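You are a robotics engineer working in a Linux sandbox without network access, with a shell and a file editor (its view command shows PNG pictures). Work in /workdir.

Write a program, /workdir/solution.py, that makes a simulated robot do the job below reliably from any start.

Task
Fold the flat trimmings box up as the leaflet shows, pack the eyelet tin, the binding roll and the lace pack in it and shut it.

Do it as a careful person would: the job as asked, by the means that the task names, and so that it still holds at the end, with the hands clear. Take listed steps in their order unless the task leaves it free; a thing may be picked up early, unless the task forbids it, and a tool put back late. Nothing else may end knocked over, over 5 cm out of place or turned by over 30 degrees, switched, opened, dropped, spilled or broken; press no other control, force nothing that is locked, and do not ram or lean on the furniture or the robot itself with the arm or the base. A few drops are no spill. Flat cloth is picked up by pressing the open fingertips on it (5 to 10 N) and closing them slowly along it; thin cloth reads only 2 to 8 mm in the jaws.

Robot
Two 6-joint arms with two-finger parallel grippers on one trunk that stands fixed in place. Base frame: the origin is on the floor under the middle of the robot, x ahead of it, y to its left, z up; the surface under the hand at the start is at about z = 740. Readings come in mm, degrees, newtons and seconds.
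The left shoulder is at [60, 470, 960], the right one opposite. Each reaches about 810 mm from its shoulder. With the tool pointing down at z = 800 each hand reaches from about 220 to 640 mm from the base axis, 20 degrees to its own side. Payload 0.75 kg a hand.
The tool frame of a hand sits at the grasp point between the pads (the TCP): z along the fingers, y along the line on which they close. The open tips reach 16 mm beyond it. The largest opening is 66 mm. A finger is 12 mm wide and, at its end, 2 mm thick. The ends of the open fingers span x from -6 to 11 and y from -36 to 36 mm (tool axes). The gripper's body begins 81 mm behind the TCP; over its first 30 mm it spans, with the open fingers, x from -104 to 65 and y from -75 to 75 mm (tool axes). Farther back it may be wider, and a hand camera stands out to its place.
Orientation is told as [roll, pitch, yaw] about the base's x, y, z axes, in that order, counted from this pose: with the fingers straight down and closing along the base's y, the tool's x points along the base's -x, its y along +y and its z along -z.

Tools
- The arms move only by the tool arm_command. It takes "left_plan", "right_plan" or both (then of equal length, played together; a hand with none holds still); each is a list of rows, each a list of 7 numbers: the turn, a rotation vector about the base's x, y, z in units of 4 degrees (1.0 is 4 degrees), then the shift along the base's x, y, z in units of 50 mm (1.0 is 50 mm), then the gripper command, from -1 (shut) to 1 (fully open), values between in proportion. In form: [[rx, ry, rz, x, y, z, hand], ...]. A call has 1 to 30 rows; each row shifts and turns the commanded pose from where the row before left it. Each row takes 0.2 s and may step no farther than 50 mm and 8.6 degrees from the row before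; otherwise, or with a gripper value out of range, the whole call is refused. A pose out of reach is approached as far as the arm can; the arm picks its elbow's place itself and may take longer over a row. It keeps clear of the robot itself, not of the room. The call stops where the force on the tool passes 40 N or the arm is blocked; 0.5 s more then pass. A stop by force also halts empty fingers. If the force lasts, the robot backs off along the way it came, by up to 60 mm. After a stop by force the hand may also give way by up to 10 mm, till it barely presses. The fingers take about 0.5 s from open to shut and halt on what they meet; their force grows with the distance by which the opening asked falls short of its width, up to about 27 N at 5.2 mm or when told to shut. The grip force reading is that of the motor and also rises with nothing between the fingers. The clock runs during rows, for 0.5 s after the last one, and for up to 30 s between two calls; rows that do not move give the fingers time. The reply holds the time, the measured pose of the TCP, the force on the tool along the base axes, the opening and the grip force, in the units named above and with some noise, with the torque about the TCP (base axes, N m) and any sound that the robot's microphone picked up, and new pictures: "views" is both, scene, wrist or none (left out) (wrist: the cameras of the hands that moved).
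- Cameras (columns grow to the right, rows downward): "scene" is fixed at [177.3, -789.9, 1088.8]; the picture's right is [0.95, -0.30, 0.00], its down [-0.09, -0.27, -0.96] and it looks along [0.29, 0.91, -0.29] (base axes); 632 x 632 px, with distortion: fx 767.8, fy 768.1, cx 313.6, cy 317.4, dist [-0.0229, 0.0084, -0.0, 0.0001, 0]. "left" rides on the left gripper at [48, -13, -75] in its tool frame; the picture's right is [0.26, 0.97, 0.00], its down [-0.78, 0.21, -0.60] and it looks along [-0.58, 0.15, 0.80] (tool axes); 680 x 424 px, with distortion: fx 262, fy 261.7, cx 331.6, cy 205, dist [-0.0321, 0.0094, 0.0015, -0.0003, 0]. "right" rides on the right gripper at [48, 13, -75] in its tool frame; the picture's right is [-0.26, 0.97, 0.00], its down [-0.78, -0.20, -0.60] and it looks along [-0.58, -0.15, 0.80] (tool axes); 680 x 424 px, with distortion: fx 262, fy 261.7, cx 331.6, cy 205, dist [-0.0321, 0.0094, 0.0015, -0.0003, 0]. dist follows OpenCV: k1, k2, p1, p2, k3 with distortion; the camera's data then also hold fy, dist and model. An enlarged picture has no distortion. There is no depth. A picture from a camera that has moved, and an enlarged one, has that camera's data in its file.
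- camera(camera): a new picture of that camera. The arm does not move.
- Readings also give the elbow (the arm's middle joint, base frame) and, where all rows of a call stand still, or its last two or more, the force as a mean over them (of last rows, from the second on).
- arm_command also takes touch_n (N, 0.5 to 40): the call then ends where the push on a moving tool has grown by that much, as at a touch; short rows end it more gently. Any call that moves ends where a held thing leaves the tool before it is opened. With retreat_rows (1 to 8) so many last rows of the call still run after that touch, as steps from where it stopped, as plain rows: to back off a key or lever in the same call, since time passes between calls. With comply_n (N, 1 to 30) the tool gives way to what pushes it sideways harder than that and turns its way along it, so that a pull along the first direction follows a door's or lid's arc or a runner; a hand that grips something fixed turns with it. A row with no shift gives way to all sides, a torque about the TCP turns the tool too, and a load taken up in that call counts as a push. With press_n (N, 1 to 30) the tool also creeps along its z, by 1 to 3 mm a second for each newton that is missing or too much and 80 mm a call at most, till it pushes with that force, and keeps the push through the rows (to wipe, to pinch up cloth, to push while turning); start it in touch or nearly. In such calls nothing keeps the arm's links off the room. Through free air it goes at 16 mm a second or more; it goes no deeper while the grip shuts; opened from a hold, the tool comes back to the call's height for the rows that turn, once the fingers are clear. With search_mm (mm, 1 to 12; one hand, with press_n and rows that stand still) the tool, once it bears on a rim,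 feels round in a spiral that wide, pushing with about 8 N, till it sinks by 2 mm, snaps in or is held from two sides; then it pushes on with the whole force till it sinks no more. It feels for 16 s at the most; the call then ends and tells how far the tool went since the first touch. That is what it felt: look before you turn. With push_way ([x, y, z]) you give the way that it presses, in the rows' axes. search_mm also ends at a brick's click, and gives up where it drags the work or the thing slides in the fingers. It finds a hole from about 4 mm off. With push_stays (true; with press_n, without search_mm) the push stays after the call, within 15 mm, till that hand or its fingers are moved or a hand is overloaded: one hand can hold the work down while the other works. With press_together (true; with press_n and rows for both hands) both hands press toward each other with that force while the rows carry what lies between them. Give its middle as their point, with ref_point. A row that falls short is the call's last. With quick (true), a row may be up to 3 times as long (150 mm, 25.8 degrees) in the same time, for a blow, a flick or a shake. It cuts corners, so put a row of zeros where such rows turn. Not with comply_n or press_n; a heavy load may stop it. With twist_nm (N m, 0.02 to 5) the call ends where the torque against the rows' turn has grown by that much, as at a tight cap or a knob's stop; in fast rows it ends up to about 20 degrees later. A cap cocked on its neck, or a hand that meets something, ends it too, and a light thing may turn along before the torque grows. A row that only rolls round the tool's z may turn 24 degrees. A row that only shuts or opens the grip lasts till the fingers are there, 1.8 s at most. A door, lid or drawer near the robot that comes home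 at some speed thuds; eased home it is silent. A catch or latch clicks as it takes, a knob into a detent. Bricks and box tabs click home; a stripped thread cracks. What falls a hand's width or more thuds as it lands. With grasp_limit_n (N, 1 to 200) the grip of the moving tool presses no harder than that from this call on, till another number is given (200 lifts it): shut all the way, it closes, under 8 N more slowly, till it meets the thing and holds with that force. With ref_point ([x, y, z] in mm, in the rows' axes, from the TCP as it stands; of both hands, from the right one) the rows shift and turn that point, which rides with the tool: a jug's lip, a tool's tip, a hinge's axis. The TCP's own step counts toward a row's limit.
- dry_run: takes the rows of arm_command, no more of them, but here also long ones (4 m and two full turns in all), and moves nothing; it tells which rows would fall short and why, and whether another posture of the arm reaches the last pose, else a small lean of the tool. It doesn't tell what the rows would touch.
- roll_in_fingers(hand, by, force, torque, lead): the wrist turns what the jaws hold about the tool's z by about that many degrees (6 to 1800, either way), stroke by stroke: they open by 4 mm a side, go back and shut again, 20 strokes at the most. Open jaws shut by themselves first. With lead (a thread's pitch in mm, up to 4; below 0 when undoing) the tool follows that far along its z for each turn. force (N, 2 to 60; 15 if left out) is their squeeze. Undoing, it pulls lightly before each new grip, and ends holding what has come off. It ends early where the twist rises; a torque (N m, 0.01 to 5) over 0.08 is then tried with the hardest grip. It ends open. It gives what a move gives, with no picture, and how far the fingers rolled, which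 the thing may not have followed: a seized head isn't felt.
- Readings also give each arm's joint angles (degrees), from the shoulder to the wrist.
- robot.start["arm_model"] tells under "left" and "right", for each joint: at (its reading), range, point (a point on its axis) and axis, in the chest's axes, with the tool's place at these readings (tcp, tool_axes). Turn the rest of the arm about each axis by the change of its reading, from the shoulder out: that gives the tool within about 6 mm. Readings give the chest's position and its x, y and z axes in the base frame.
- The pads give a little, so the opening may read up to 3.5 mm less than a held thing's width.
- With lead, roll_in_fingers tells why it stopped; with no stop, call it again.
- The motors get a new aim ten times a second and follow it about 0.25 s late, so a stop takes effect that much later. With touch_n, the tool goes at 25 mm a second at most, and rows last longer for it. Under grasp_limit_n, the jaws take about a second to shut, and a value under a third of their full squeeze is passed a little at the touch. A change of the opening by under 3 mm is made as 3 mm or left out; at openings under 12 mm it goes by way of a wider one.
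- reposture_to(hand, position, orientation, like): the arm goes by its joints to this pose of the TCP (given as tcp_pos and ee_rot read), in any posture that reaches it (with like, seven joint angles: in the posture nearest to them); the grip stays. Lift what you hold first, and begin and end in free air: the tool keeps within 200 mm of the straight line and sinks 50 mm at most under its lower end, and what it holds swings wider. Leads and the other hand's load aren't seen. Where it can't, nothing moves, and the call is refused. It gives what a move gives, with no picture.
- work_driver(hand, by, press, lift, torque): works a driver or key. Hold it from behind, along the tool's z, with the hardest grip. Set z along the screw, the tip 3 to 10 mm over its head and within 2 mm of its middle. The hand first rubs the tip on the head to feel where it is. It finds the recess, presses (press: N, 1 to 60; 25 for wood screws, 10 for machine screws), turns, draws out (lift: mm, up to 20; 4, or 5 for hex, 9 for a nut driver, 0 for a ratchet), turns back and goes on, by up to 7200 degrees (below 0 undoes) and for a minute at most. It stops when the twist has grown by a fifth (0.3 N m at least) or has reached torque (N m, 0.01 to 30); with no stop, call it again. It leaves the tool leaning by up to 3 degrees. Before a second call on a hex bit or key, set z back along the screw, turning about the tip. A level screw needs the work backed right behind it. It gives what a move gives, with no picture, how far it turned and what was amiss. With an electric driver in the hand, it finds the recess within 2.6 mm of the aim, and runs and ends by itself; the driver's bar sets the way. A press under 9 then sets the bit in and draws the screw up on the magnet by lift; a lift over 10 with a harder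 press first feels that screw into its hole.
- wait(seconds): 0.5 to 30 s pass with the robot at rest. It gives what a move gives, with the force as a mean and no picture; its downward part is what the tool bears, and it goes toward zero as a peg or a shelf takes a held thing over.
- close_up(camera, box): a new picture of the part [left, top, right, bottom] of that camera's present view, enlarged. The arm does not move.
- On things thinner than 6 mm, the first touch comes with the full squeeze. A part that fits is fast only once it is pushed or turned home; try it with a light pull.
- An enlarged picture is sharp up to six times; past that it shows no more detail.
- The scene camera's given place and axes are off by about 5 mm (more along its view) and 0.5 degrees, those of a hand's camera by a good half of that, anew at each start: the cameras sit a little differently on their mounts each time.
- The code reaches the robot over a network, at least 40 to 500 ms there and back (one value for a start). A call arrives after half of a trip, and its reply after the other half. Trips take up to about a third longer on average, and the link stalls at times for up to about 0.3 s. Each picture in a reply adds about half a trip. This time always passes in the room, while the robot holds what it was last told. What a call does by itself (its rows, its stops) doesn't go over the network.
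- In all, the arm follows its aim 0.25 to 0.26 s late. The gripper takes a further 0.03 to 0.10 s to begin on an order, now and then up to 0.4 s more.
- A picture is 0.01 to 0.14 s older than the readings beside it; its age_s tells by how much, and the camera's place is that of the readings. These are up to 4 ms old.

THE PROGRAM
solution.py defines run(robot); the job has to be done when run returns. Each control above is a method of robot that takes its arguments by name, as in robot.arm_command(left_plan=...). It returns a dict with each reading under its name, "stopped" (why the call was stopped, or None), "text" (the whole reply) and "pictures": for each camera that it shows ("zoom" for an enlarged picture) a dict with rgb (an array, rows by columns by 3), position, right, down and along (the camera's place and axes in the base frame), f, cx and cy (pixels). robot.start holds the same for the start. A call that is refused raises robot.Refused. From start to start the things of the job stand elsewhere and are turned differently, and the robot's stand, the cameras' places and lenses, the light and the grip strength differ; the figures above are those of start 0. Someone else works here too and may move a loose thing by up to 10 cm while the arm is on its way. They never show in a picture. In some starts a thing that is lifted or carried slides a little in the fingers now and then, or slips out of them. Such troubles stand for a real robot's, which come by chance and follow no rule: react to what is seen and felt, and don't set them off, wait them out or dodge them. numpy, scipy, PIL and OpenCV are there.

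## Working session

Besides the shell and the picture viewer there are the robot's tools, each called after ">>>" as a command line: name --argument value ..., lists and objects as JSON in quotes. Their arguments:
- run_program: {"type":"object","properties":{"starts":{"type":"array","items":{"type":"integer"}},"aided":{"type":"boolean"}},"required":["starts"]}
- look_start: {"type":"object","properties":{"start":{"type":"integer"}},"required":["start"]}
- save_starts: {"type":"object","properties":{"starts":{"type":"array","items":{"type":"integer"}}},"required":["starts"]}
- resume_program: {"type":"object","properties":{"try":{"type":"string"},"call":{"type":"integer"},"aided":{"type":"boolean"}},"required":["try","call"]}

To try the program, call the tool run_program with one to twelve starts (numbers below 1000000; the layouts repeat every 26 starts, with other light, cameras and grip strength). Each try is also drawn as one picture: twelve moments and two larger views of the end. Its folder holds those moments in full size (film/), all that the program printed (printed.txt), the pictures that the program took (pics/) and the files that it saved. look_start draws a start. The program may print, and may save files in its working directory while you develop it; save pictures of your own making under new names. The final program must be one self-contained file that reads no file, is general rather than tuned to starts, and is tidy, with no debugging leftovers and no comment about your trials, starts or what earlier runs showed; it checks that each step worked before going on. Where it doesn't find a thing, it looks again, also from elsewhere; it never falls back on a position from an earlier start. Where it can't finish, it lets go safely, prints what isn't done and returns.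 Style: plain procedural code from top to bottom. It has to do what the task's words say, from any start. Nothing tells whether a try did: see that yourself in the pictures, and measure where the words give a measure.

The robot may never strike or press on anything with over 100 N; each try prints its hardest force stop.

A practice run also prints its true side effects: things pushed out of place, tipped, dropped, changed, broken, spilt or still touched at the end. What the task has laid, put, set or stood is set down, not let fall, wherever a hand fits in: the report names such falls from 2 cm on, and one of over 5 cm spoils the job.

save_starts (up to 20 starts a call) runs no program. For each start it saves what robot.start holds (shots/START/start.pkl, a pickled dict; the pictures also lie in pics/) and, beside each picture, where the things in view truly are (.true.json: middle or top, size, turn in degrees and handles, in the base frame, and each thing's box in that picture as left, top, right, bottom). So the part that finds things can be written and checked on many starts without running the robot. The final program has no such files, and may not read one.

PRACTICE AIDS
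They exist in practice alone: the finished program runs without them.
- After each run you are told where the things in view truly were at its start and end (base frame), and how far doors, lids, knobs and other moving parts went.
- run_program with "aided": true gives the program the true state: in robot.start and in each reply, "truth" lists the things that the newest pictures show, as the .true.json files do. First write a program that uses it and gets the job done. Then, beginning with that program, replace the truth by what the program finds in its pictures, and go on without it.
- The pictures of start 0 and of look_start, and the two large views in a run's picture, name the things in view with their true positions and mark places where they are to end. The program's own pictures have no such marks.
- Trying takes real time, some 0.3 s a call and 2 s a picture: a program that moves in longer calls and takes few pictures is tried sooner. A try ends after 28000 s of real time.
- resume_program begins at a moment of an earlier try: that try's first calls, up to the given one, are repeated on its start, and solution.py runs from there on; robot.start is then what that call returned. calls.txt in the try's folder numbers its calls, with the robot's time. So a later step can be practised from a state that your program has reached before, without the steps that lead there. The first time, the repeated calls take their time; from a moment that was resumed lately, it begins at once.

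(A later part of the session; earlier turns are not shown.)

```bash
cd /workdir/dev; ls -la; cat build.sh; cat p1_core.py
```

```text
total 528
drwxr-xr-x 2 agent agent  4096 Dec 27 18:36 .
drwxr-xr-x 8 agent agent  4096 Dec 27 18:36 ..
-rwxr-xr-x 1 agent agent   598 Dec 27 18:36 build.sh
-rw-r--r-- 1 agent agent   730 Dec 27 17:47 c1.py
-rw-r--r-- 1 agent agent   930 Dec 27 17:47 c2.py
-rw-r--r-- 1 agent agent  1618 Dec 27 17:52 c3.py
-rw-r--r-- 1 agent agent  1033 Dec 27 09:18 e1.py
-rw-r--r-- 1 agent agent   700 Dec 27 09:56 e10.py
-rw-r--r-- 1 agent agent  1177 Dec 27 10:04 e11.py
-rw-r--r-- 1 agent agent  1011 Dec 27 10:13 e12.py
-rw-r--r-- 1 agent agent  1199 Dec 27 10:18 e13.py
-rw-r--r-- 1 agent agent  1882 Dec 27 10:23 e14.py
-rw-r--r-- 1 agent agent   851 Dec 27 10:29 e15.py
-rw-r--r-- 1 agent agent   766 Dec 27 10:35 e16.py
-rw-r--r-- 1 agent agent   859 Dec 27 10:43 e17.py
-rw-r--r-- 1 agent agent  1057 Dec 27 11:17 e18.py
-rw-r--r-- 1 agent agent   812 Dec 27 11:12 e19.py
-rw-r--r-- 1 agent agent   917 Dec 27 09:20 e2.py
-rw-r--r-- 1 agent agent   844 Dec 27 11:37 e20.py
-rw-r--r-- 1 agent agent   387 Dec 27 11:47 e21.py
-rw-r--r-- 1 agent agent   340 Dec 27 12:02 e22.py
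-rw-r--r-- 1 agent agent   906 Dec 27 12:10 e23.py
-rw-r--r-- 1 agent agent   268 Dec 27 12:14 e24.py
-rw-r--r-- 1 agent agent  1168 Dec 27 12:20 e25.py
-rw-r--r-- 1 agent agent  1304 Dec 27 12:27 e26.py
-rw-r--r-- 1 agent agent   219 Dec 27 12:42 e27.py
-rw-r--r-- 1 agent agent  1504 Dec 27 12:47 e28.py
-rw-r--r-- 1 agent agent   727 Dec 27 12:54 e29.py
-rw-r--r-- 1 agent agent  1364 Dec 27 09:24 e3.py
-rw-r--r-- 1 agent agent   261 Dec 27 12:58 e30.py
-rw-r--r-- 1 agent agent   557 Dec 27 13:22 e31.py
-rw-r--r-- 1 agent agent   339 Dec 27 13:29 e32.py
-rw-r--r-- 1 agent agent  1687 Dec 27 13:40 e33.py
-rw-r--r-- 1 agent agent  1782 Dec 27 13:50 e34.py
-rw-r--r-- 1 agent agent  1752 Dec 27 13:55 e35.py
-rw-r--r-- 1 agent agent   890 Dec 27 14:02 e36.py
-rw-r--r-- 1 agent agent   809 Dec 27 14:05 e37.py
-rw-r--r-- 1 agent agent   496 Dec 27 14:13 e38.py
-rw-r--r-- 1 agent agent   298 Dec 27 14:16 e39.py
-rw-r--r-- 1 agent agent  1243 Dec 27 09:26 e4.py
-rw-r--r-- 1 agent agent  1461 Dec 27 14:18 e40.py
-rw-r--r-- 1 agent agent  1570 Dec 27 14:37 e41.py
-rw-r--r-- 1 agent agent  1184 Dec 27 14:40 e42.py
-rw-r--r-- 1 agent agent  1340 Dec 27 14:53 e43.py
-rw-r--r-- 1 agent agent   516 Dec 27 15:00 e44.py
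-rw-r--r-- 1 agent agent   410 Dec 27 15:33 e45.py
-rw-r--r-- 1 agent agent  1513 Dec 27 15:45 e46.py
-rw-r--r-- 1 agent agent   512 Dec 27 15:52 e47.py
-rw-r--r-- 1 agent agent   491 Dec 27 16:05 e48.py
-rw-r--r-- 1 agent agent   365 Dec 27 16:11 e49.py
-rw-r--r-- 1 agent agent  1710 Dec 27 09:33 e5.py
-rw-r--r-- 1 agent agent   590 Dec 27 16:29 e50.py
-rw-r--r-- 1 agent agent   122 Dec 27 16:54 e51.py
-rw-r--r-- 1 agent agent   771 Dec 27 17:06 e52.py
-rw-r--r-- 1 agent agent  1138 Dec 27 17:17 e53.py
-rw-r--r-- 1 agent agent  1050 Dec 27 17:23 e54.py
-rw-r--r-- 1 agent agent   621 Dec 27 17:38 e55.py
-rw-r--r-- 1 agent agent  1272 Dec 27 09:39 e6.py
-rw-r--r-- 1 agent agent  1086 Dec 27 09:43 e7.py
-rw-r--r-- 1 agent agent   958 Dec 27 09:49 e8.py
-rw-r--r-- 1 agent agent   888 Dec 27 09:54 e9.py
-rw-r--r-- 1 agent agent  3507 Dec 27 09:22 fit0.py
-rw-r--r-- 1 agent agent   647 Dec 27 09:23 kin0.py
-rw-r--r-- 1 agent agent   216 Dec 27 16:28 lg.sh
-rw-r--r-- 1 agent agent  2333 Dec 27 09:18 lib0.py
-rw-r--r-- 1 agent agent  4887 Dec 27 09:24 lib1.py
-rw-r--r-- 1 agent agent  7922 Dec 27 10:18 lib2.py
-rw-r--r-- 1 agent agent 12019 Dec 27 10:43 lib3.py
-rw-r--r-- 1 agent agent 17761 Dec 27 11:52 lib4.py
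-rw-r--r-- 1 agent agent 27523 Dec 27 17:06 lib5.py
-rw-r--r-- 1 agent agent   608 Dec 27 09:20 mont.py
-rw-r--r-- 1 agent agent  1307 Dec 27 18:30 off.py
-rw-r--r-- 1 agent agent 12791 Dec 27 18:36 p1_core.py
-rw-r--r-- 1 agent agent  8472 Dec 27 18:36 p2_box.py
-rw-r--r-- 1 agent agent 17142 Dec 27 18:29 p3_vision.py
-rw-r--r-- 1 agent agent  7129 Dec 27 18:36 p4_look.py
-rw-r--r-- 1 agent agent 21368 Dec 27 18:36 p5_fold.py
-rw-r--r-- 1 agent agent  8189 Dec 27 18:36 p6_pack.py
-rw-r--r-- 1 agent agent  6759 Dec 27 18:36 p7_run.py
-rw-r--r-- 1 agent agent  3321 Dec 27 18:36 p9_dev.py
-rw-r--r-- 1 agent agent   705 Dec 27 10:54 ped.py
-rw-r--r-- 1 agent agent   773 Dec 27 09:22 t1.py
-rw-r--r-- 1 agent agent  1486 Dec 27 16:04 t10.py
-rw-r--r-- 1 agent agent   882 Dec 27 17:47 t11.py
-rw-r--r-- 1 agent agent  1974 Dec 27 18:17 t12.py
-rw-r--r-- 1 agent agent  1058 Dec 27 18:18 t13.py
-rw-r--r-- 1 agent agent  1032 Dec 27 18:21 t14.py
-rw-r--r-- 1 agent agent  1103 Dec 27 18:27 t15.py
-rw-r--r-- 1 agent agent   996 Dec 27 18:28 t16.py
-rw-r--r-- 1 agent agent   912 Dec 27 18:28 t17.py
-rw-r--r-- 1 agent agent   798 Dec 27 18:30 t18.py
-rw-r--r-- 1 agent agent  1898 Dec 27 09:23 t2.py
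-rw-r--r-- 1 agent agent  1483 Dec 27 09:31 t3.py
-rw-r--r-- 1 agent agent   868 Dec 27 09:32 t4.py
-rw-r--r-- 1 agent agent  1192 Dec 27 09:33 t5.py
-rw-r--r-- 1 agent agent  1402 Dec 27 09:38 t6.py
-rw-r--r-- 1 agent agent  1535 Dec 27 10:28 t7.py
-rw-r--r-- 1 agent agent   304 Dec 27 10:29 t8.py
-rw-r--r-- 1 agent agent  1004 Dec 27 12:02 t9.py
-rw-r--r-- 1 agent agent   738 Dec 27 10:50 top.py
-rw-r--r-- 1 agent agent  1184 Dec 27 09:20 vis0.py
#!/bin/bash
# usage: build.sh [final] | build.sh 'python lines appended'
cd /workdir/dev
if [ "$1" = final ]; then
  for f in p1_core p2_box p3_vision p4_look p5_fold p6_pack p7_run; do grep -v '#dev$' $f.py; printf '\n\n'; done | python3 -c "import sys,re; s=sys.stdin.read(); print(re.sub(r'\n{4,}','\n\n\n',s).rstrip())" > ../solution.py
else
  for f in p1_core p2_box p3_vision p4_look p5_fold p6_pack p7_run p9_dev; do cat $f.py; printf '\n\n'; done > ../solution.py
  printf '%s\n' "$@" >> ../solution.py
fi
python3 -m py_compile ../solution.py && rm -rf ../__pycache__; wc -l ../solution.py
"""Folds the flat trimmings box, packs the tin, the roll and the lace pack in it and shuts it.

Lengths are in mm, angles in degrees, forces in N. The box frame has its origin on the table under the
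middle of the floor panel, u across the box (away from the robot), v toward the lid and z up.
"""
import pickle, time, traceback  #dev
from types import SimpleNamespace

import cv2
import numpy as np
from numpy.linalg import norm
from scipy import ndimage
from scipy.spatial.transform import Rotation

S = SimpleNamespace()  # all that is known about the robot and the work


class Trouble(Exception):
    """A step can't go on as planned."""


# ---------------------------------------------------------------- geometry

UP = np.array([0.0, 0.0, 1.0])
ZERO = np.zeros(3)


def sin(a):
    return np.sin(np.radians(a))


def cos(a):
    return np.cos(np.radians(a))


def unit(v):
    return np.asarray(v, float) / norm(v)


def azimuth(d):
    return np.degrees(np.arctan2(d[1], d[0]))


def wrap(a):
    return (a + 180) % 360 - 180


def turn(x, y, z):
    """Rotation matrix of a rotation vector."""
    return cv2.Rodrigues(np.radians([x, y, z]))[0]


def turn_between(A, B):
    """Rotation vector that takes orientation A to B."""
    return np.degrees(cv2.Rodrigues(B @ A.T)[0][:, 0])


def rx(a):
    return turn(a, 0, 0)


def ry(a):
    return turn(0, a, 0)


def rz(a):
    return turn(0, 0, a)


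def swing(e, a):
    """The level direction e raised by the angle a."""
    return cos(a) * e + sin(a) * UP


def keyframe(table, k):
    """Row k of a table, interpolated between whole numbers."""
    return [np.interp(k, range(len(table)), column) for column in zip(*table)]


# ---------------------------------------------------------------- the arms

HANDS = ("left", "right")
SIDE = {"left": 1, "right": -1}
OTHER = {"left": "right", "right": "left"}
DOWNWARD = np.diag([-1.0, 1.0, -1.0])  # tool axes at orientation [0, 0, 0]
FLANGE = np.array([[0, 0, 1.0], [0, 1, 0], [-1, 0, 0]])
TIP = np.array([2.5, 0, 16])  # between the fingertips, in the tool frame
UPPER_ARM = np.array([59.55, 0, 300])
FOREARM, WRIST = 300.0, 199.7
LOWEST = np.array([-170, -100, 0, -175, 8, -174.0])
HIGHEST = np.array([170, 69, 175, 175, 125, 174.0])
SERVO = np.radians([55, 250, 250, 40, 90, 40.0])  # joint stiffness, N m a degree


def shoulder(h):
    return np.array([60, 470 * SIDE[h], 960.0])


def forward(h, q):
    """TCP and tool axes at the joint angles q."""
    base = rz(q[0])
    fore = base @ ry(q[1] + q[2] - 90)
    R = fore @ rx(q[3]) @ ry(q[4]) @ rx(q[5]) @ FLANGE
    return shoulder(h) + base @ ry(q[1]) @ UPPER_ARM + FOREARM * fore[:, 0] + WRIST * R[:, 2], R


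def inverse(h, tcp, R):
    """Joint angles of a TCP pose; out of reach, the shoulder joint comes out past its end."""
    w = tcp - WRIST * R[:, 2] - shoulder(h)
    upper, d = norm(UPPER_ARM), min(norm(w), 605)
    rise = np.degrees(np.arcsin(w[2] / norm(w)))
    at_shoulder = np.degrees(np.arccos((upper**2 + d**2 - FOREARM**2) / (2 * upper * d)))
    at_wrist = np.degrees(np.arccos((FOREARM**2 + d**2 - upper**2) / (2 * FOREARM * d)))
    q2 = azimuth(UPPER_ARM[::2]) - rise - at_shoulder
    M = (rz(azimuth(w)) @ ry(at_wrist - rise)).T @ R @ FLANGE.T
    return np.array([azimuth(w), q2 + (norm(w) - d) * 9, at_wrist - rise + 90 - q2, azimuth([-M[2, 0], M[1, 0]]),
                     np.degrees(np.arccos(np.clip(M[0, 0], -1, 1))), azimuth([M[0, 2], M[0, 1]])])


def read_joints(h):
    R = Rotation.from_euler("xyz", S.reply[h + "_ee_rot"], degrees=True).as_matrix() @ DOWNWARD
    return inverse(h, np.array(S.reply[h + "_tcp_pos"]), R)


def opening(h):
    return S.reply[h + "_finger_gap"]


def tip_at(h, q):
    """True place of the fingertips and the tool axes when the joints read q."""
    tcp, R = forward(h, q + S.est[h + " joints"])
    return tcp + R @ TIP, R


def joints_for(h, p, R):
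    """What the joints read when the fingertips truly are at p."""
    return inverse(h, p - R @ TIP, R) - S.est[h + " joints"]


def pose(h):
    return tip_at(h, read_joints(h))


def finger(h, e):
    """Inner edge of the fingertip on the side of e."""
    p, R = pose(h)
    return p + R[:, 1] * np.sign(R[:, 1] @ e) * opening(h) / 2


def between(c, R, e, gap):
    """Where the middle of the tips is when the fingertip on the side of e is at c."""
    return c - R[:, 1] * np.sign(R[:, 1] @ e) * gap / 2


def statics(h, q):
    """Lever arms of a force at the tip, and how far weight and friction leave each joint off its command."""
    base = rz(q[0])
    fore = base @ ry(q[1] + q[2] - 90)
    tcp, R = forward(h, q)
    top = shoulder(h)
    elbow = top + base @ ry(q[1]) @ UPPER_ARM
    wrist = elbow + FOREARM * fore[:, 0]
    axes = np.array([UP, base[:, 1], base[:, 1], fore[:, 0], (fore @ rx(q[3]))[:, 1], R[:, 2]])
    points = np.array([top + base @ ry(q[1]) @ [20, 0, 210], elbow + 170 * fore[:, 0],
                       wrist + R @ [-10, 0, 80], tcp + R @ TIP])
    levers = np.cross(axes, points[:, None] - np.array([top, top, elbow, wrist, wrist, wrist])) / 1000
    weight = -9.81 * (levers[:3, :, 2] * [[0, 0.8, 0, 0, 0, 0], [0, 0.6, 0.6, 0, 0, 0], [1] * 6]).sum(0)
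    sag = weight * [0, 0.125, 0.125, 0.6, 0.45, 1.0]
    return levers[3], sag, np.array([0.1, 0.15 + 0.083 * abs(weight[1]), 0.43, 0.17, 0.2, 0.15])


def softness(h):
    """How far the tip gives for each newton, as a matrix."""
    levers = statics(h, read_joints(h))[0]
    return 1000 * levers.T @ np.diag(np.radians(1 / SERVO)) @ levers


def grip(e, lean, t, along=0, flip=1):
    """Tool axes that close along e, the body leaning toward e by lean and toward t by along.

    The camera is on the side of t unless flip is -1."""
    z = -(cos(along) * swing(e, 90 - lean) + sin(along) * t)
    y = swing(e, -lean)
    y = y * np.sign(np.cross(y, z) @ t) * flip
    return np.array([np.cross(y, z), y, z]).T


def reaching(h, p, roll=0):
    """Tool axes that point down at p, leaning toward the shoulder as far as the reach asks for."""
    d = p - shoulder(h)
    return rz(azimuth(d)) @ ry(-np.clip((norm(d[:2]) - 430) / 6.5, 0, 45)) @ rz(roll) @ DOWNWARD


def corner_rise(R):
    """How far the lowest corner of a shut fingertip lies under the middle of its end."""
    return 6 * abs(R[2, 0]) + 2 * abs(R[2, 1])


# ---------------------------------------------------------------- moving

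def call(name, **arguments):
    S.calls += 1  #dev
    try:
        reply = getattr(S.robot, name)(**arguments)
    except S.robot.Refused as refusal:
        S.calls -= 1  #dev
        raise Trouble(f"{name} was refused: {refusal}")
    if "left_tcp_pos" in reply:
        S.reply = reply
    S.clicks += sum(line.count("click") for line in reply["text"].split("\n") if "heard" in line)
    took(reply)  #dev
    return reply


def command_joints(h, q):
    """Brings the hand to a commanded pose that is known exactly."""
    tcp, R = forward(h, q)
    tcp, angles = np.round(tcp), np.round(Rotation.from_matrix(R @ DOWNWARD).as_euler("xyz", degrees=True))
    S.command[h] = inverse(h, tcp, Rotation.from_euler("xyz", angles, degrees=True).as_matrix() @ DOWNWARD)
    call("reposture_to", hand=h, position=list(tcp), orientation=list(angles), like=list(np.insert(S.command[h], 2, 0)))
    S.goal[h], S.bias[h] = [*pose(h), ZERO], np.zeros(6)
    S.lost.discard(h)


def go(paths, step=25, swivel=6, **options):
    """Moves hands together along paths of (tip, axes, opening, force); what is left out or None stays.

    The joints are soft, so each command lies beyond its aim by their sag, friction and load."""
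    rows, q, lag = {h: [] for h in paths}, {}, {}
    for h in paths:
        q[h] = read_joints(h)
        levers, sag, play = statics(h, q[h])
        lag[h] = np.clip((S.command[h] - S.bias[h] + sag - q[h] - levers @ S.goal[h][2] / SERVO) / play, -1, 1)
    command, goal, gap = dict(S.command), dict(S.goal), dict(S.gap)
    for points in zip(*paths.values()):
        start = dict(goal)
        for h, point in zip(paths, points):
            given = (*point, None, None, None, None)
            p, R, gap[h], force = [old if new is None else new for old, new in zip((*goal[h][:2], gap[h], goal[h][2]), given)]
            goal[h] = [p, R, force]
        turns = {h: turn_between(start[h][1], goal[h][1]) for h in paths}
        count = max(1, *[int(np.ceil(max(norm(goal[h][0] - start[h][0]) / step, norm(turns[h]) / swivel,
                                         norm(goal[h][2] - start[h][2]) / 6))) for h in paths])
        for k in range(1, count + 1):
            shift = {}
            for h in paths:
                (p0, R0, f0), (p1, _, f1), t = start[h], goal[h], k / count
                aim, force = joints_for(h, p0 + (p1 - p0) * t, turn(*turns[h] * t) @ R0), f0 + (f1 - f0) * t
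                if force[2] < -3.5:
                    before = joints_for(h, p0 + (p1 - p0) * (k - 1) / count, turn(*turns[h] * (k - 1) / count) @ R0)
                    lag[h] = np.clip((aim - before) / 0.12, -1, 1)
                else:
                    lag[h] = np.clip(lag[h] + (aim - q[h]) / 0.12, -1, 1)
                levers, sag, play = statics(h, aim)
                new = aim - sag + play * lag[h] + levers @ force / SERVO + S.bias[h]
                if (new < LOWEST).any() or (new > HIGHEST).any() or abs(new - command[h]).max() > 90:
                    raise Trouble(f"the {h} hand can't reach that")
                (a, Ra), (b, Rb) = forward(h, command[h]), forward(h, new)
                shift[h] = np.r_[turn_between(Ra, Rb) / 4, (b - a) / 50]
                q[h], command[h] = aim, new
            parts = max(int(max(norm(d[:3]) / 2.1, norm(d[3:]) / 0.98)) + 1 for d in shift.values())
            for h in paths:
                rows[h] += [[*map(float, shift[h] / parts), float(np.clip(gap[h] / 33 - 1, -1, 1))]] * parts
    S.command, S.goal, S.gap = command, goal, gap
    for i in range(0, len(rows[h]), 30):
        reply = call("arm_command", views="none", **{h + "_plan": rows[h][i:i + 30] for h in paths}, **options)
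        short = [f"{key}: {reply[key]}" for key in reply if "out of reach" in key]
        if reply["stopped"] or short:
            for h in HANDS if reply["stopped"] else paths:
                q = read_joints(h)
                S.command[h], S.goal[h], S.bias[h] = q - statics(h, q)[1], [*pose(h), ZERO], np.zeros(6)
                S.lost.add(h)
            note("STOP", reply["stopped"], short)  #dev
            if S.held or "held thing" not in (reply["stopped"] or ""):
                raise Trouble(reply["stopped"] or short[0])
            go({h: [(*goal[h][:2], None, goal[h][2])] for h in HANDS}, step, swivel, **options)  # card has only slid off a finger
            break
    save()  #dev


def move(h, *path, **options):
    go({h: path}, **options)


def pushing(force):
    """A point of a path that changes only the force."""
    return None, None, None, force


def fingers(gap):
    """A point of a path that changes only the opening."""
    return None, None, gap


STAY = ()


def correct(h):
    """Takes most of the hand's present miss into its next commands."""
    S.bias[h] = S.bias[h] + 0.6 * (joints_for(h, *S.goal[h][:2]) - read_joints(h))


def settle(h, rounds=2):
    for _ in range(rounds):
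        if norm(S.goal[h][0] - pose(h)[0]) < 1.2:
            break
        correct(h)
        move(h, STAY)


def glide(h, p):
    """Creeps to p through free air, correcting the miss on the way."""
    start = S.goal[h][0]
    count = int(norm(p - start) / 6) + 1
    for k in range(1, count + 1):
        correct(h)
        move(h, (start + (p - start) * k / count,), step=3)


def follow(h, path, most=6):
    """Leads the tip along a path of (tip, axes, opening, force), pushing harder where it lags in the given plane."""
    extra, plane = ZERO, np.array([way(0, 1), UP])
    for p, R, gap, force in path:
        move(h, (p, R, gap, force + extra), step=5, swivel=4)
        extra = extra + 0.7 * plane.T @ np.linalg.solve(plane @ softness(h) @ plane.T, plane @ (p - pose(h)[0]))
        extra = extra * min(1, most / norm(extra))
        trace(h, extra)  #dev


def crank(h, place, angles, push=1.0, growth=0.02, most=9):
    """Swings a panel through the angles; place(angle) gives the tip, the tool axes and the way of pushing."""
    last = angles[0]
    for angle in angles:
        p, R, n = place(angle)
        push, last = push + growth * (angle - last), angle
        for _ in range(3):
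            move(h, (p, R, None, push * n), step=5)
            lag = (p - pose(h)[0]) @ n
            push = np.clip(push + 0.7 * lag / (n @ softness(h) @ n), 0, most)
            trace(h, angle, push)  #dev
            if lag < 7:
                break
        else:
            break
    return push
```

```bash
cd /workdir/dev; cat p2_box.py
```

```text
# ---------------------------------------------------------------- the box

TABLE = 740.0
CARD = 2.9
NEAR, FAR = -1, 1
WHICH = {NEAR: "near ", FAR: "far "}


def cut_blank():
    """Each panel's parent, the middle of its hinge, its outward direction and its outline on the flat blank."""
    def both(*half):
        return [*half, *[(-u, v) for u, v in reversed(half)]]

    panels = {
        "floor": (None, (0, 0), (0, 1), both((91.5, -69), (91.5, 69))),
        "front wall": ("floor", (0, -69), (0, -1), both((91.7, -112.1), (91.7, -69))),
        "wall top": ("front wall", (0, -112.1), (0, -1), both((88.3, -118.8), (88.5, -112.1))),
        "inner wall": ("wall top", (0, -118.8), (0, -1), both((85.3, -160), (88, -118.8))),
        "back wall": ("floor", (0, 69), (0, 1), both((91.7, 69), (91.7, 112.1))),
        "lid": ("back wall", (0, 112.1), (0, 1), both((87, 112.1), (87, 240.2))),
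        "flap": ("lid", (0, 240.2), (0, 1), both((81.8, 240.2), (70.2, 274.8))),
    }
    for s, which in WHICH.items():
        for name, parent, hinge, out, outline in (
            ("side", which + "side", (91.5, 0), (1, 0), [(91.5, -65.7), (134.7, -65.7), (134.7, 65.7), (91.5, 65.7)]),
            ("back ear", which + "side", (113, 65.7), (0, 1),
             [(95, 65.7), (132.6, 65.7), (132.6, 95.6), (122.6, 114.8), (95, 114.8)]),
            ("front ear", which + "side", (113, -65.7), (0, -1),
             [(94.8, -122), (122.5, -122), (132.5, -103.2), (132.5, -65.7), (94.8, -65.7)]),
            ("wing", "lid", (87, 180), (1, 0),
             [(87, 118), (95.3, 119.1), (106.1, 129.5), (115.9, 143.5), (122.2, 158.4), (122.2, 219.4), (87, 232.7)]),
        ):
            mirrored = [(s * u, v) for u, v in outline][::s]
            panels[which + name] = ("floor" if name == "side" else parent, (s * hinge[0], hinge[1]), (s * out[0], out[1]), mirrored)
    return {name: SimpleNamespace(parent=parent, hinge=np.array([*hinge, CARD / 2]), out=np.array([*out, 0.0]),
                                  outline=np.array(outline, float),
                                  width=((np.array(outline) - hinge) @ out).max())
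            for name, (parent, hinge, out, outline) in panels.items()}


PANELS = cut_blank()
FOLDS = [name for name in PANELS if name != "floor"]


def box_axes(box):
    """The box frame; it is mirrored when the lid lies to the right, so that both cases are worked alike."""
    return rz(box[2]) @ np.diag([S.mirror, 1, 1])


def way(u, v, z=0):
    return box_axes(S.est["box"]) @ [u, v, z]


def at(u, v, z=0):
    return np.array([*S.est["box"][:2], TABLE]) + way(u, v, z)


def in_box(p):
    return (p - at(0, 0)) @ box_axes(S.est["box"])


def angle(name):
    return S.est[name][0]


def frames(est):
    """For each panel the rotation and shift that take a point of the flat blank to its place in the room."""
    placed = {"floor": (box_axes(est["box"]), np.array([*est["box"][:2], TABLE]))}
    for name in FOLDS:
        panel = PANELS[name]
        (R, t), fold = placed[panel.parent], turn(*est[name][0] * np.array([panel.out[1], -panel.out[0], 0]))
        placed[name] = R @ fold, t + R @ (panel.hinge - fold @ panel.hinge)
    return placed


def cover(step):
    """Points spread over the faces and rims of each panel."""
    points = {}
    for name, panel in PANELS.items():
        outline = panel.outline.astype(np.float32)
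        low, high = outline.min(0), outline.max(0)
        grid = [(u, v) for u in np.arange(low[0] + step / 2, high[0], step) for v in np.arange(low[1] + step / 2, high[1], step)
                if cv2.pointPolygonTest(outline, (float(u), float(v)), False) > 0]
        for a, b in zip(outline, np.roll(outline, -1, 0)):
            grid += list(np.linspace(a, b, int(norm(b - a) / step) + 2)[:-1])
        points[name] = np.c_[grid, np.full(len(grid), CARD / 2)]
    return points


COVER = cover(18)


def box_points():
    return np.concatenate([COVER[name] @ R.T + t for name, (R, t) in frames(S.est).items()])


# ---------------------------------------------------------------- keeping clear

TRUNK = 183, 836  # x of its front and z of its top
FINGER_BALLS = np.array([(2.5, 2, 12, 5), (0, 7, -10, 11), (-4, 12, -35, 17), (-6, 15, -62, 20)])
BODY_BALLS = np.array([(0, y, -95, 23) for y in (-56, -28, 0, 28, 56)] + [
    (-80, 0, -112, 31), (-40, 0, -128, 18), (0, 0, -135, 34), (0, 0, -170, 32), (0, 0, -200, 30)])


def balls(h, p, R, gap):
    """Spheres (x, y, z, radius) that hold the hand and forearm; the first eight are the fingers."""
    opened = FINGER_BALLS + [0, gap / 2, 0, 0]
    hand = np.r_[opened, opened * [1, -1, 1, 1], BODY_BALLS, [(50, -13 * SIDE[h], -80, 20)]]
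    hand[:, :3] = (hand[:, :3] - TIP) @ R.T + p
    q = joints_for(h, p, R)
    elbow, wrist = shoulder(h) + rz(q[0]) @ ry(min(q[1], 90)) @ UPPER_ARM, hand[-2, :3]
    return np.r_[hand, [np.r_[wrist + (elbow - wrist) * t, 28] for t in (0.15, 0.3, 0.5, 0.7)]]


def apart(A, B):
    """Least distance between spheres A and the spheres or points B."""
    return (norm(A[:, None, :3] - B[:, :3], axis=2) - A[:, 3:] - (B[:, 3] if B.shape[1] > 3 else 0)).min()


def other_balls(h):
    return balls(OTHER[h], *S.goal[OTHER[h]][:2], S.gap[OTHER[h]])


def room(h, p, R, gap=0, other=None):
    """How comfortably a pose lies within the joints' ranges and clear of the other hand, the table and the trunk."""
    q, mine = joints_for(h, p, R), balls(h, p, R, gap)
    if other is None and OTHER[h] not in S.idle:
        other = other_balls(h)
    x, _, z = (mine[8:, :3] - mine[8:, 3:]).T
    return min(65 - q[1], q[4] - 17, 120 - q[4], 166 - abs(q[5]), 166 - abs(q[3]), z.min() - TABLE - 20,
               np.maximum(x - TRUNK[0], z - TRUNK[1]).min(), 99 if other is None else (apart(mine, other) - 8) / 2)


def choose(options, score, enough=4):
    """The first of the options that scores enough, or else the best."""
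    best = None
    for option in options:
        value = score(*option)
        if best is None or value > best[0]:
            best = value, option
        if value >= enough:
            break
    note("choose", best[1], round(best[0], 1)) if best[0] < enough else None  #dev
    return best[1]


def home(h):
    return np.array([380, 330 * SIDE[h], 950.0])


def travel(h, p, R, gap=None, height=830):
    """Goes up, over by the joints and down to p, clear of the other hand and the box."""
    def raised(p, R, z):
        p = np.r_[p[:2], max(p[2], z)]
        while joints_for(h, p, R)[1] > 66:
            p = p + 6 * unit(shoulder(h) - p + R[:, 2] * WRIST)
        return p

    S.idle.discard(h)
    if OTHER[h] in S.idle and min(apart(balls(h, x, R, 66), other_balls(h)) for x in (p, raised(p, R, height))) < 60:
        travel(OTHER[h], home(OTHER[h]), reaching(OTHER[h], home(OTHER[h])), height=930)
        S.idle.add(OTHER[h])
    if h in S.lost:
        p0, R0 = pose(h)
        move(h, (raised(p0, R0, height), R0, None, ZERO), step=15)
        command_joints(h, joints_for(h, S.goal[h][0] + 10 * UP, R0))
    p0, R0, _ = S.goal[h]
    S.bias[h] = np.zeros(6)
    gap = S.gap[h] if gap is None else gap
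    other, box, best = other_balls(h), box_points(), None
    at_home = joints_for(h, home(h), DOWNWARD)
    for back, lift in [(0, 0), (0.1, 0), (0, 40), (0.2, 0), (0.2, 50), (0.4, 0), (0, 90), (0.4, 90), (0.7, 0), (0.7, 110), (1, 110)]:
        ends = [joints_for(h, raised(x, X, height + lift), X) for x, X in ((p0, R0), (p, R))]
        stops = [ends[0], *[q + back * (at_home - q) * [1, 1, 1, 0, 0, 0] for q in ends], ends[1]]
        path = [tip_at(h, ends[0])]
        for a, b in zip(stops, stops[1:]):
            path += [tip_at(h, q) for q in np.linspace(a, b, int(np.ceil(abs(b - a).max() / 10)) + 1)[1:]]
        spheres = [balls(h, *x, max(gap, S.gap[h])) for x in path]
        free = [apart(x, other) for x in spheres]
        score = min(min(free) - min(25, free[0] - 2, free[-1] - 2), min(apart(x, box) for x in spheres) - 15,
                    min(x[0][2] for x in path) - height + 15)
        if best is None or score > best[0]:
            best = score, path, min(free)
        if score >= 0:
            break
    score, path, free = best
    note("travel", h, round(score), round(free)) if score < 0 else None  #dev
    if min(free, apart(balls(h, p, R, gap), other)) < 0:
        raise Trouble("the hands would meet")
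    move(h, (*path[0], None, ZERO), *[(*x, gap) for x in path[1:]], (p, R, gap), STAY, STAY, step=35, swivel=8)
```

```bash
cd /workdir/dev; cat p3_vision.py
```

```text
# ---------------------------------------------------------------- pictures

def picture_axes(picture):
    return np.array([picture["right"], picture["down"], picture["along"]], float)


def tints(rgb):
    """Brightness, warmth (red against blue) and greenness; the last two don't change with shading."""
    image = cv2.GaussianBlur(rgb.astype(np.float32), (0, 0), 0.6) + 4
    red, green, blue = np.log(image).transpose(2, 0, 1)
    return image.mean(2), red - blue, green - (red + blue) / 2


def learn_camera(camera, picture):
    """Notes a camera's lens, its mount and its colour cast, which the pale table shows."""
    light, warmth, green = tints(picture["rgb"])
    bright = light > 0.7 * np.percentile(light, 95)
    pale = bright & (abs(warmth - np.percentile(warmth[bright], 20)) < 0.06)
    lens = SimpleNamespace(picture=picture, light=np.median(light[pale]), warmth=np.median(warmth[pale]), green=np.median(green[pale]))
    if camera in HANDS:
        tcp, R = forward(camera, read_joints(camera))
        lens.offset, lens.axes = (picture["position"] - tcp) @ R, picture_axes(picture) @ R
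    S.lens[camera] = lens


def camera_pose(view, est):
    error = est[view.camera + " camera"]
    if view.camera == "scene":
        return view.picture["position"] + error[:3], picture_axes(view.picture) @ turn(*error[3:])
    tcp, R = forward(view.camera, view.joints + est[view.camera + " joints"])
    lens = S.lens[view.camera]
    return tcp + R @ (lens.offset + error[:3]), lens.axes @ turn(*error[3:]) @ R.T


def project(picture, eye, axes, points):
    q = (points - eye) @ axes.T
    x, y = q[..., 0] / np.maximum(q[..., 2], 1), q[..., 1] / np.maximum(q[..., 2], 1)
    if picture.get("dist") is not None:
        k1, k2, p1, p2 = picture["dist"][:4]
        r = np.minimum(x * x + y * y, 4)
        k = 1 + k1 * r + k2 * r * r
        x, y = x * k + 2 * p1 * x * y + p2 * (r + 2 * x * x), y * k + p1 * (r + 2 * y * y) + 2 * p2 * x * y
    return np.stack([picture["f"] * x + picture["cx"], picture.get("fy", picture["f"]) * y + picture["cy"]], -1)


def sample(image, xy, outside=0):
    xy = np.clip(xy, -9, 9999).astype(np.float32)
    return cv2.remap(image, xy[..., 0], xy[..., 1], cv2.INTER_LINEAR, borderValue=outside)


def disc(size):
    return cv2.getStructuringElement(cv2.MORPH_ELLIPSE, (int(size) // 2 * 2 + 1,) * 2)


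def study(camera, picture):
    """A picture with its maps: card, dark cut edges, and what hides the card (the robot and the things)."""
    lens = S.lens[camera]
    view = SimpleNamespace(camera=camera, picture=picture)
    if camera in HANDS:
        R = picture_axes(picture).T @ lens.axes
        view.joints = inverse(camera, picture["position"] - R @ lens.offset, R)
    view.scale = picture["f"] / norm(picture["position"] - at(0, 0))
    light, warmth, green = tints(picture["rgb"])
    view.light, view.warmth, view.green = light / lens.light, warmth - lens.warmth, green - lens.green
    foreign = (view.green > 0.24) | (view.green < -0.06) | (view.warmth < -0.25)
    dark = (view.light < 0.45) & (cv2.blur(view.warmth, (3, 3)) < 0.22)
    blocked = cv2.morphologyEx((dark | foreign).astype(np.uint8), cv2.MORPH_OPEN, disc(max(4, 4 * view.scale)))
    view.blocked = cv2.dilate(blocked, disc(5)).astype(np.float32)
    view.card = np.clip((view.warmth - 0.05) / 0.3, 0, 1) * (1 - view.blocked)
    ridges = cv2.morphologyEx(np.log(light), cv2.MORPH_BLACKHAT, disc(max(5, 6 * view.scale)))
    view.cuts = np.clip(cv2.GaussianBlur(ridges, (0, 0), max(0.5, 0.8 * view.scale)) / 0.4, 0, None) * (1 - view.blocked)
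    view.vote = cv2.resize(2 * view.card - 1 + view.blocked, None, fx=0.5, fy=0.5, interpolation=cv2.INTER_AREA)
    return view


def full_view(camera):
    return study(camera, call("camera", camera=camera)["pictures"][camera])


def close_view(camera, points, margin=25):
    """An enlarged picture of the part of a camera's view that holds the points."""
    lens = S.lens[camera].picture
    eye, axes = camera_pose(SimpleNamespace(camera=camera, picture=lens, joints=camera in HANDS and read_joints(camera)), S.est)
    xy = project(lens, eye, axes, points)
    pad, size = margin * lens["f"] / norm(points.mean(0) - eye), np.array(lens["rgb"].shape[1::-1])
    low, high = np.clip(xy.min(0) - pad, 0, size - 60), np.clip(xy.max(0) + pad, 60, size)
    return study(camera, call("close_up", camera=camera, box=[int(x) for x in (*low, *high)])["pictures"]["zoom"])


# ---------------------------------------------------------------- fitting the box to pictures

def outward_normals(outline):
    along = np.roll(outline, -1, 0) - outline
    return along[:, ::-1] * [1, -1] / norm(along, axis=1)[:, None]


def rim_samples():
    """Points along the panels' edges, with their panel, their outward normal and whether they lie on a hinge."""
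    rows = []
    for index, (name, panel) in enumerate(PANELS.items()):
        for a, b, n in zip(panel.outline, np.roll(panel.outline, -1, 0), outward_normals(panel.outline)):
            count = int(norm(b - a) / 4)
            for p in a + (b - a) * (np.arange(count)[:, None] + 0.5) / max(count, 1):
                joined = [other for other, x in PANELS.items()
                          if cv2.pointPolygonTest(x.outline.astype(np.float32), tuple(p + 0.6 * n), False) > 0]
                on_tab = name == "inner wall" and p[1] < -159 and 29 < abs(p[0]) < 71
                if joined in ([], [panel.parent]) and not on_tab:
                    rows.append((*p, CARD / 2, *n, 0, index, bool(joined)))
    rows = np.array(rows)
    return SimpleNamespace(point=rows[:, :3], normal=rows[:, 3:6], panel=rows[:, 6].astype(int), hinge=rows[:, 7] > 0)


RIM = rim_samples()
BOUNDS = [(n := outward_normals(panel.outline), (n * panel.outline).sum(1)) for panel in PANELS.values()]


def stacked(est):
    return [np.array(x) for x in zip(*frames(est).values())]


def first_card(placed, eye, points):
    """The part of the way from the eye to each point at which its ray first meets a panel."""
    nearest = np.full(len(points), np.inf)
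    for R, t, (normals, limits) in zip(*placed, BOUNDS):
        start, rays = (eye - t) @ R, (points - eye) @ R
        part = (CARD / 2 - start[2]) / (rays[:, 2] + 1e-9)
        inside = ((start[:2] + part[:, None] * rays[:, :2]) @ normals.T < limits).all(1) & (part > 0)
        nearest = np.where(inside, np.minimum(nearest, part), nearest)
    return nearest


def expected_edges(view, est, panels=None):
    """The cut edges and the stretches of outline that a view should show."""
    placed, (eye, axes) = stacked(est), camera_pose(view, est)
    chosen = np.arange(len(RIM.panel)) if panels is None else np.flatnonzero(np.isin(RIM.panel, panels))
    R, hinge = placed[0][RIM.panel[chosen]], RIM.hinge[chosen]
    p = np.einsum("nij,nj->ni", R, RIM.point[chosen]) + placed[1][RIM.panel[chosen]]
    normal, face, distance = np.einsum("nij,nj->ni", R, RIM.normal[chosen]), R[:, :, 2], norm(p - eye, axis=1)
    ray, tangent = (p - eye) / distance[:, None], np.cross(normal, face)
    across = np.cross(ray, tangent)
    slant = norm(across, axis=1)
    across /= slant[:, None] + 1e-9
    half = CARD / 2 * np.where(hinge, 1, abs((face * across).sum(1)))[:, None]
    cover = first_card(placed, eye, np.r_[p, p + (half + 2) * across, p - (half + 2) * across]).reshape(3, -1)
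    shown = (cover[0] > 1 - 4 / distance) & (slant > 0.4) & ((p - eye) @ axes[2] > 0.45 * distance)
    facing = np.where(hinge, 0, -(ray * normal).sum(1))
    outline = shown & (facing < 0.35)
    kinds = ((0, shown & (facing >= 0.35)), (1, outline & np.isinf(cover[1])), (-1, outline & np.isinf(cover[2])))
    i = np.concatenate([np.flatnonzero(mask) for _, mask in kinds])
    side = np.concatenate([np.full(mask.sum(), s) for s, mask in kinds])[:, None]
    offset, out = side * half[i] * across[i], np.where(side < 0, -1, 1) * across[i]
    xy, beside, ahead = project(view.picture, eye, axes, p[i] + offset + np.array([0 * out, out, tangent[i]]))
    seen = (sample(view.blocked, xy[None], 1)[0] < 0.01) if len(i) else np.zeros(0, bool)
    return SimpleNamespace(sample=chosen[i][seen], cut=side[seen, 0] == 0, offset=offset[seen], xy=xy[seen],
                           across=(beside - xy)[seen], along=(ahead - xy)[seen])


def responses(view, edges, offsets):
    """How much each edge shows at these distances from where it is expected."""
    line = edges.xy[:, None] + offsets[:, None] * edges.across[:, None]
    step = edges.across[:, None] * max(1.2 / view.scale, offsets[1] - offsets[0])
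    total = 0
    for shift in (-2, 0, 2):
        xy = line + shift * edges.along[:, None]
        drop = (sample(view.card, xy - step) - sample(view.card, xy + step)) * (sample(view.blocked, xy + step, 1) < 0.01)
        total = total + np.where(edges.cut[:, None], sample(view.cuts, xy), drop) / 3
    return total


def match_edges(view, est, reach):
    """Pairs the expected edges with the strongest ones found within reach of them."""
    edges = expected_edges(view, est)
    if not len(edges.xy):
        return None
    offsets = np.linspace(-reach - 1, reach + 1, 61)
    strength = responses(view, edges, offsets)
    peak = offsets[(np.minimum(strength, 1 + strength / 10) * np.exp(-0.5 * (offsets / reach) ** 2)).argmax(1)]
    near = strength * (abs(offsets - peak[:, None]) < max(2, 2 / view.scale, reach / 12))
    weight = np.maximum(near - near.max(1, keepdims=True) / 2, 0) + 1e-9
    edges.miss = weight @ offsets / weight.sum(1)
    edges.found = near.max(1) > 0.33
    edges.target = edges.xy + edges.miss[:, None] * edges.across
    square = edges.along[:, ::-1] * [1, -1]
    edges.gauge = square / (square * edges.across).sum(1)[:, None]
    return edges


def misses(views, matches, est):
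    R, t = stacked(est)
    points = np.einsum("nij,nj->ni", R[RIM.panel], RIM.point) + t[RIM.panel]
    return np.concatenate([((project(view.picture, *camera_pose(view, est), points[e.sample] + e.offset) - e.target) * e.gauge).sum(1)[e.found]
                           for view, e in zip(views, matches) if e] + [np.zeros(0)])


def refine(views, est, spread, reaches, more=lambda est: np.zeros(0)):
    """Moves the estimates named in spread, which tells how far each may be off, till the edges fit and more is small."""
    prior = np.concatenate([est[key] for key in spread])
    sigma = np.concatenate([np.broadcast_to(s, est[key].shape) for key, s in spread.items()]).astype(float)
    cuts = np.cumsum([len(est[key]) for key in spread])[:-1]

    def unpack(x):
        return {**est, **dict(zip(spread, np.split(x, cuts)))}

    def residuals(x):
        return np.r_[more(unpack(x)), misses(views, matches, unpack(x))]

    x, sure = prior.copy(), len(more(est))
    for reach in reaches:
        matches = [match_edges(view, unpack(x), reach) for view in views]
        miss = residuals(x)
        slopes = np.array([(residuals(x + d) - miss) / 0.05 for d in 0.05 * np.eye(len(x))]).T
        width, step = max(0.7, reach / 5), np.zeros(len(x))
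        for _ in range(6):
            weight = 1 / (1 + ((miss + slopes @ step) / width) ** 2) / (3 * width) ** 2
            weight[:sure] = 1
            step = -np.linalg.solve(slopes.T * weight @ slopes + np.diag(sigma**-2), slopes.T @ (weight * miss) + (x - prior) / sigma**2)
        x = x + step
    return unpack(x)


def agreement(views, est, names=PANELS):
    """The share of the named panels' expected edges that show where they should, and how many are expected."""
    panels = [list(PANELS).index(name) for name in names]
    good = [(e.found & (abs(e.miss) < 1.8))[np.isin(RIM.panel[e.sample], panels)]
            for view in views if (e := match_edges(view, est, 3))]
    good = np.concatenate(good + [np.zeros(0)])
    return good.sum() / (len(good) + 3), len(good)


def overlap(views, est):
    """The area of card, less that of anything else, under the box as estimated."""
    placed, total = frames(est), 0
    corners = [np.c_[np.tile(panel.outline, (2, 1)), np.repeat([0, CARD], len(panel.outline))] @ placed[name][0].T + placed[name][1]
               for name, panel in PANELS.items()]
    for view in views:
        mask = np.zeros(view.vote.shape, np.uint8)
        xy = np.clip(project(view.picture, *camera_pose(view, est), np.concatenate(corners)), -3000, 3000)
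        for polygon in np.split(((xy - 0.5) * 8).astype(np.int32), np.cumsum([len(c) for c in corners])[:-1]):
            cv2.fillConvexPoly(mask, cv2.convexHull(polygon), 1, shift=4)
        total += view.vote[mask > 0].sum() * (2 / view.scale) ** 2
    return total


def beyond(name):
    """A panel and all that hang on it."""
    return [name] + [x for child in FOLDS if PANELS[child].parent == name for x in beyond(child)]


def likeliest(views, trials, name):
    """That one of the trial estimates whose named panel, with all that hang on it, the pictures show best."""
    panels = [list(PANELS).index(x) for x in beyond(name)]

    def likeness(trial):
        total = overlap(views, trial) / 25
        for view in views:
            edges = expected_edges(view, trial, panels)
            if len(edges.xy):
                total += (np.minimum(responses(view, edges, np.array([-1.0, 0, 1])).max(1), 0.8) - 0.3).sum()
        return total

    return max(trials, key=likeness)


def folded(est, angles):
    return {**est, **{name: np.array([float(a)]) for name, a in angles.items()}}


def slide_box(views, est, steps=(32, 16, 8, 4)):
    """Shifts and turns the estimated box onto the card in the pictures."""
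    best = overlap(views, est)
    for step in steps:
        for _ in range(8):
            trials = [{**est, "box": est["box"] + step * np.array(d)}
                      for d in ((1, 0, 0), (-1, 0, 0), (0, 1, 0), (0, -1, 0), (0, 0, 0.35), (0, 0, -0.35))]
            scores = [overlap(views, trial) for trial in trials]
            if max(scores) <= best:
                break
            best, est = max(scores), trials[int(np.argmax(scores))]
    return est


def table_map(view, layer, x, y, z=TABLE, outside=0):
    """A layer of a view as it lies on a level grid."""
    grid = np.stack(np.broadcast_arrays(x[None, :], y[:, None], z), -1)
    eye, axes = camera_pose(view, S.est)
    return np.where((grid - eye) @ axes[2] > 0.45 * norm(grid - eye, axis=2),
                    sample(layer, project(view.picture, eye, axes, grid), outside), outside).astype(np.float32)


def search_blank(views):
    """Where on the table the flat blank matches the card in the pictures best."""
    cell, size = 6, 50
    x, y = np.arange(-150, 950, cell), np.arange(-700, 700, cell)
    votes = sum(table_map(view, 2 * view.card - 1 + view.blocked, x, y) * (3 if view.camera == "scene" else 1) for view in views)
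    best = (-np.inf,)
    for yaw in range(-180, 180, 4):
        stamp = np.zeros((2 * size + 1,) * 2, np.float32)
        for panel in PANELS.values():
            cv2.fillConvexPoly(stamp, np.round(panel.outline @ rz(yaw)[:2, :2].T / cell + size).astype(np.int32), 1)
        _, score, _, (i, j) = cv2.minMaxLoc(cv2.matchTemplate(votes, stamp / stamp.sum(), cv2.TM_CCORR))
        best = max(best, (score, x[i + size], y[j + size], yaw))
    return np.array(best[1:], float)


TIP_CORNERS = np.array([(8.3, 33.5, 16), (8.3, -33.5, 16)])


def own_picture(h, est, points):
    """Where points of a hand show in its own camera."""
    lens, error = S.lens[h], est[h + " camera"]
    return project(lens.picture, lens.offset + error[:3], lens.axes @ turn(*error[3:]), points)


def find_tip_corners(h, views):
    """The pixels of the open fingertips' corners, which stay dark in all of a hand's pictures."""
    light = np.percentile([view.light for view in views if view.camera == h], 75, axis=0).astype(np.float32)
    dark = (np.argwhere(cv2.resize(light, None, fx=4, fy=4, interpolation=cv2.INTER_CUBIC) < 0.4)[:, ::-1] - 1.5) / 4
    corners = []
    for corner in TIP_CORNERS:
        here, past = own_picture(h, S.est, np.array([corner, corner + [1, -np.sign(corner[1]), 0]]))
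        near = dark[norm(dark - here, axis=1) < 35]
        corners.append(near[(near @ (past - here)).argmax()])
    return np.array(corners)


CALIBRATION = {**{h + " joints": 3 for h in HANDS}, **{h + " camera": [3, 3, 3, 0.35, 0.35, 0.35] for h in HANDS},
               "scene camera": [6, 6, 6, 0.5, 0.5, 0.5], "box": 50}




def fit_box(views, est, folds, guesses=()):
    """Fits the box's place and its free folds; the named folds may stand at any angle, or as in one of the guesses."""
    if guesses:
        est = likeliest(views, [est] + [folded(est, guess) for guess in guesses], "floor")
    for rough in (True, False):
        for name in folds:
            angles = range(-48 if "ear" in name else 0, 115, 8 if rough else 4)
            est = likeliest(views, [est] + [folded(est, {name: a}) for a in angles], name)
        if rough:
            est = slide_box(views, est)
        spread = {name: 8 if name in folds else 4 for name in FOLDS if name not in S.fixed}
        est = refine(views, est, {"box": [10, 10, 4], **spread}, (10, 6, 4) if rough else (4, 3, 3))
    return est
```

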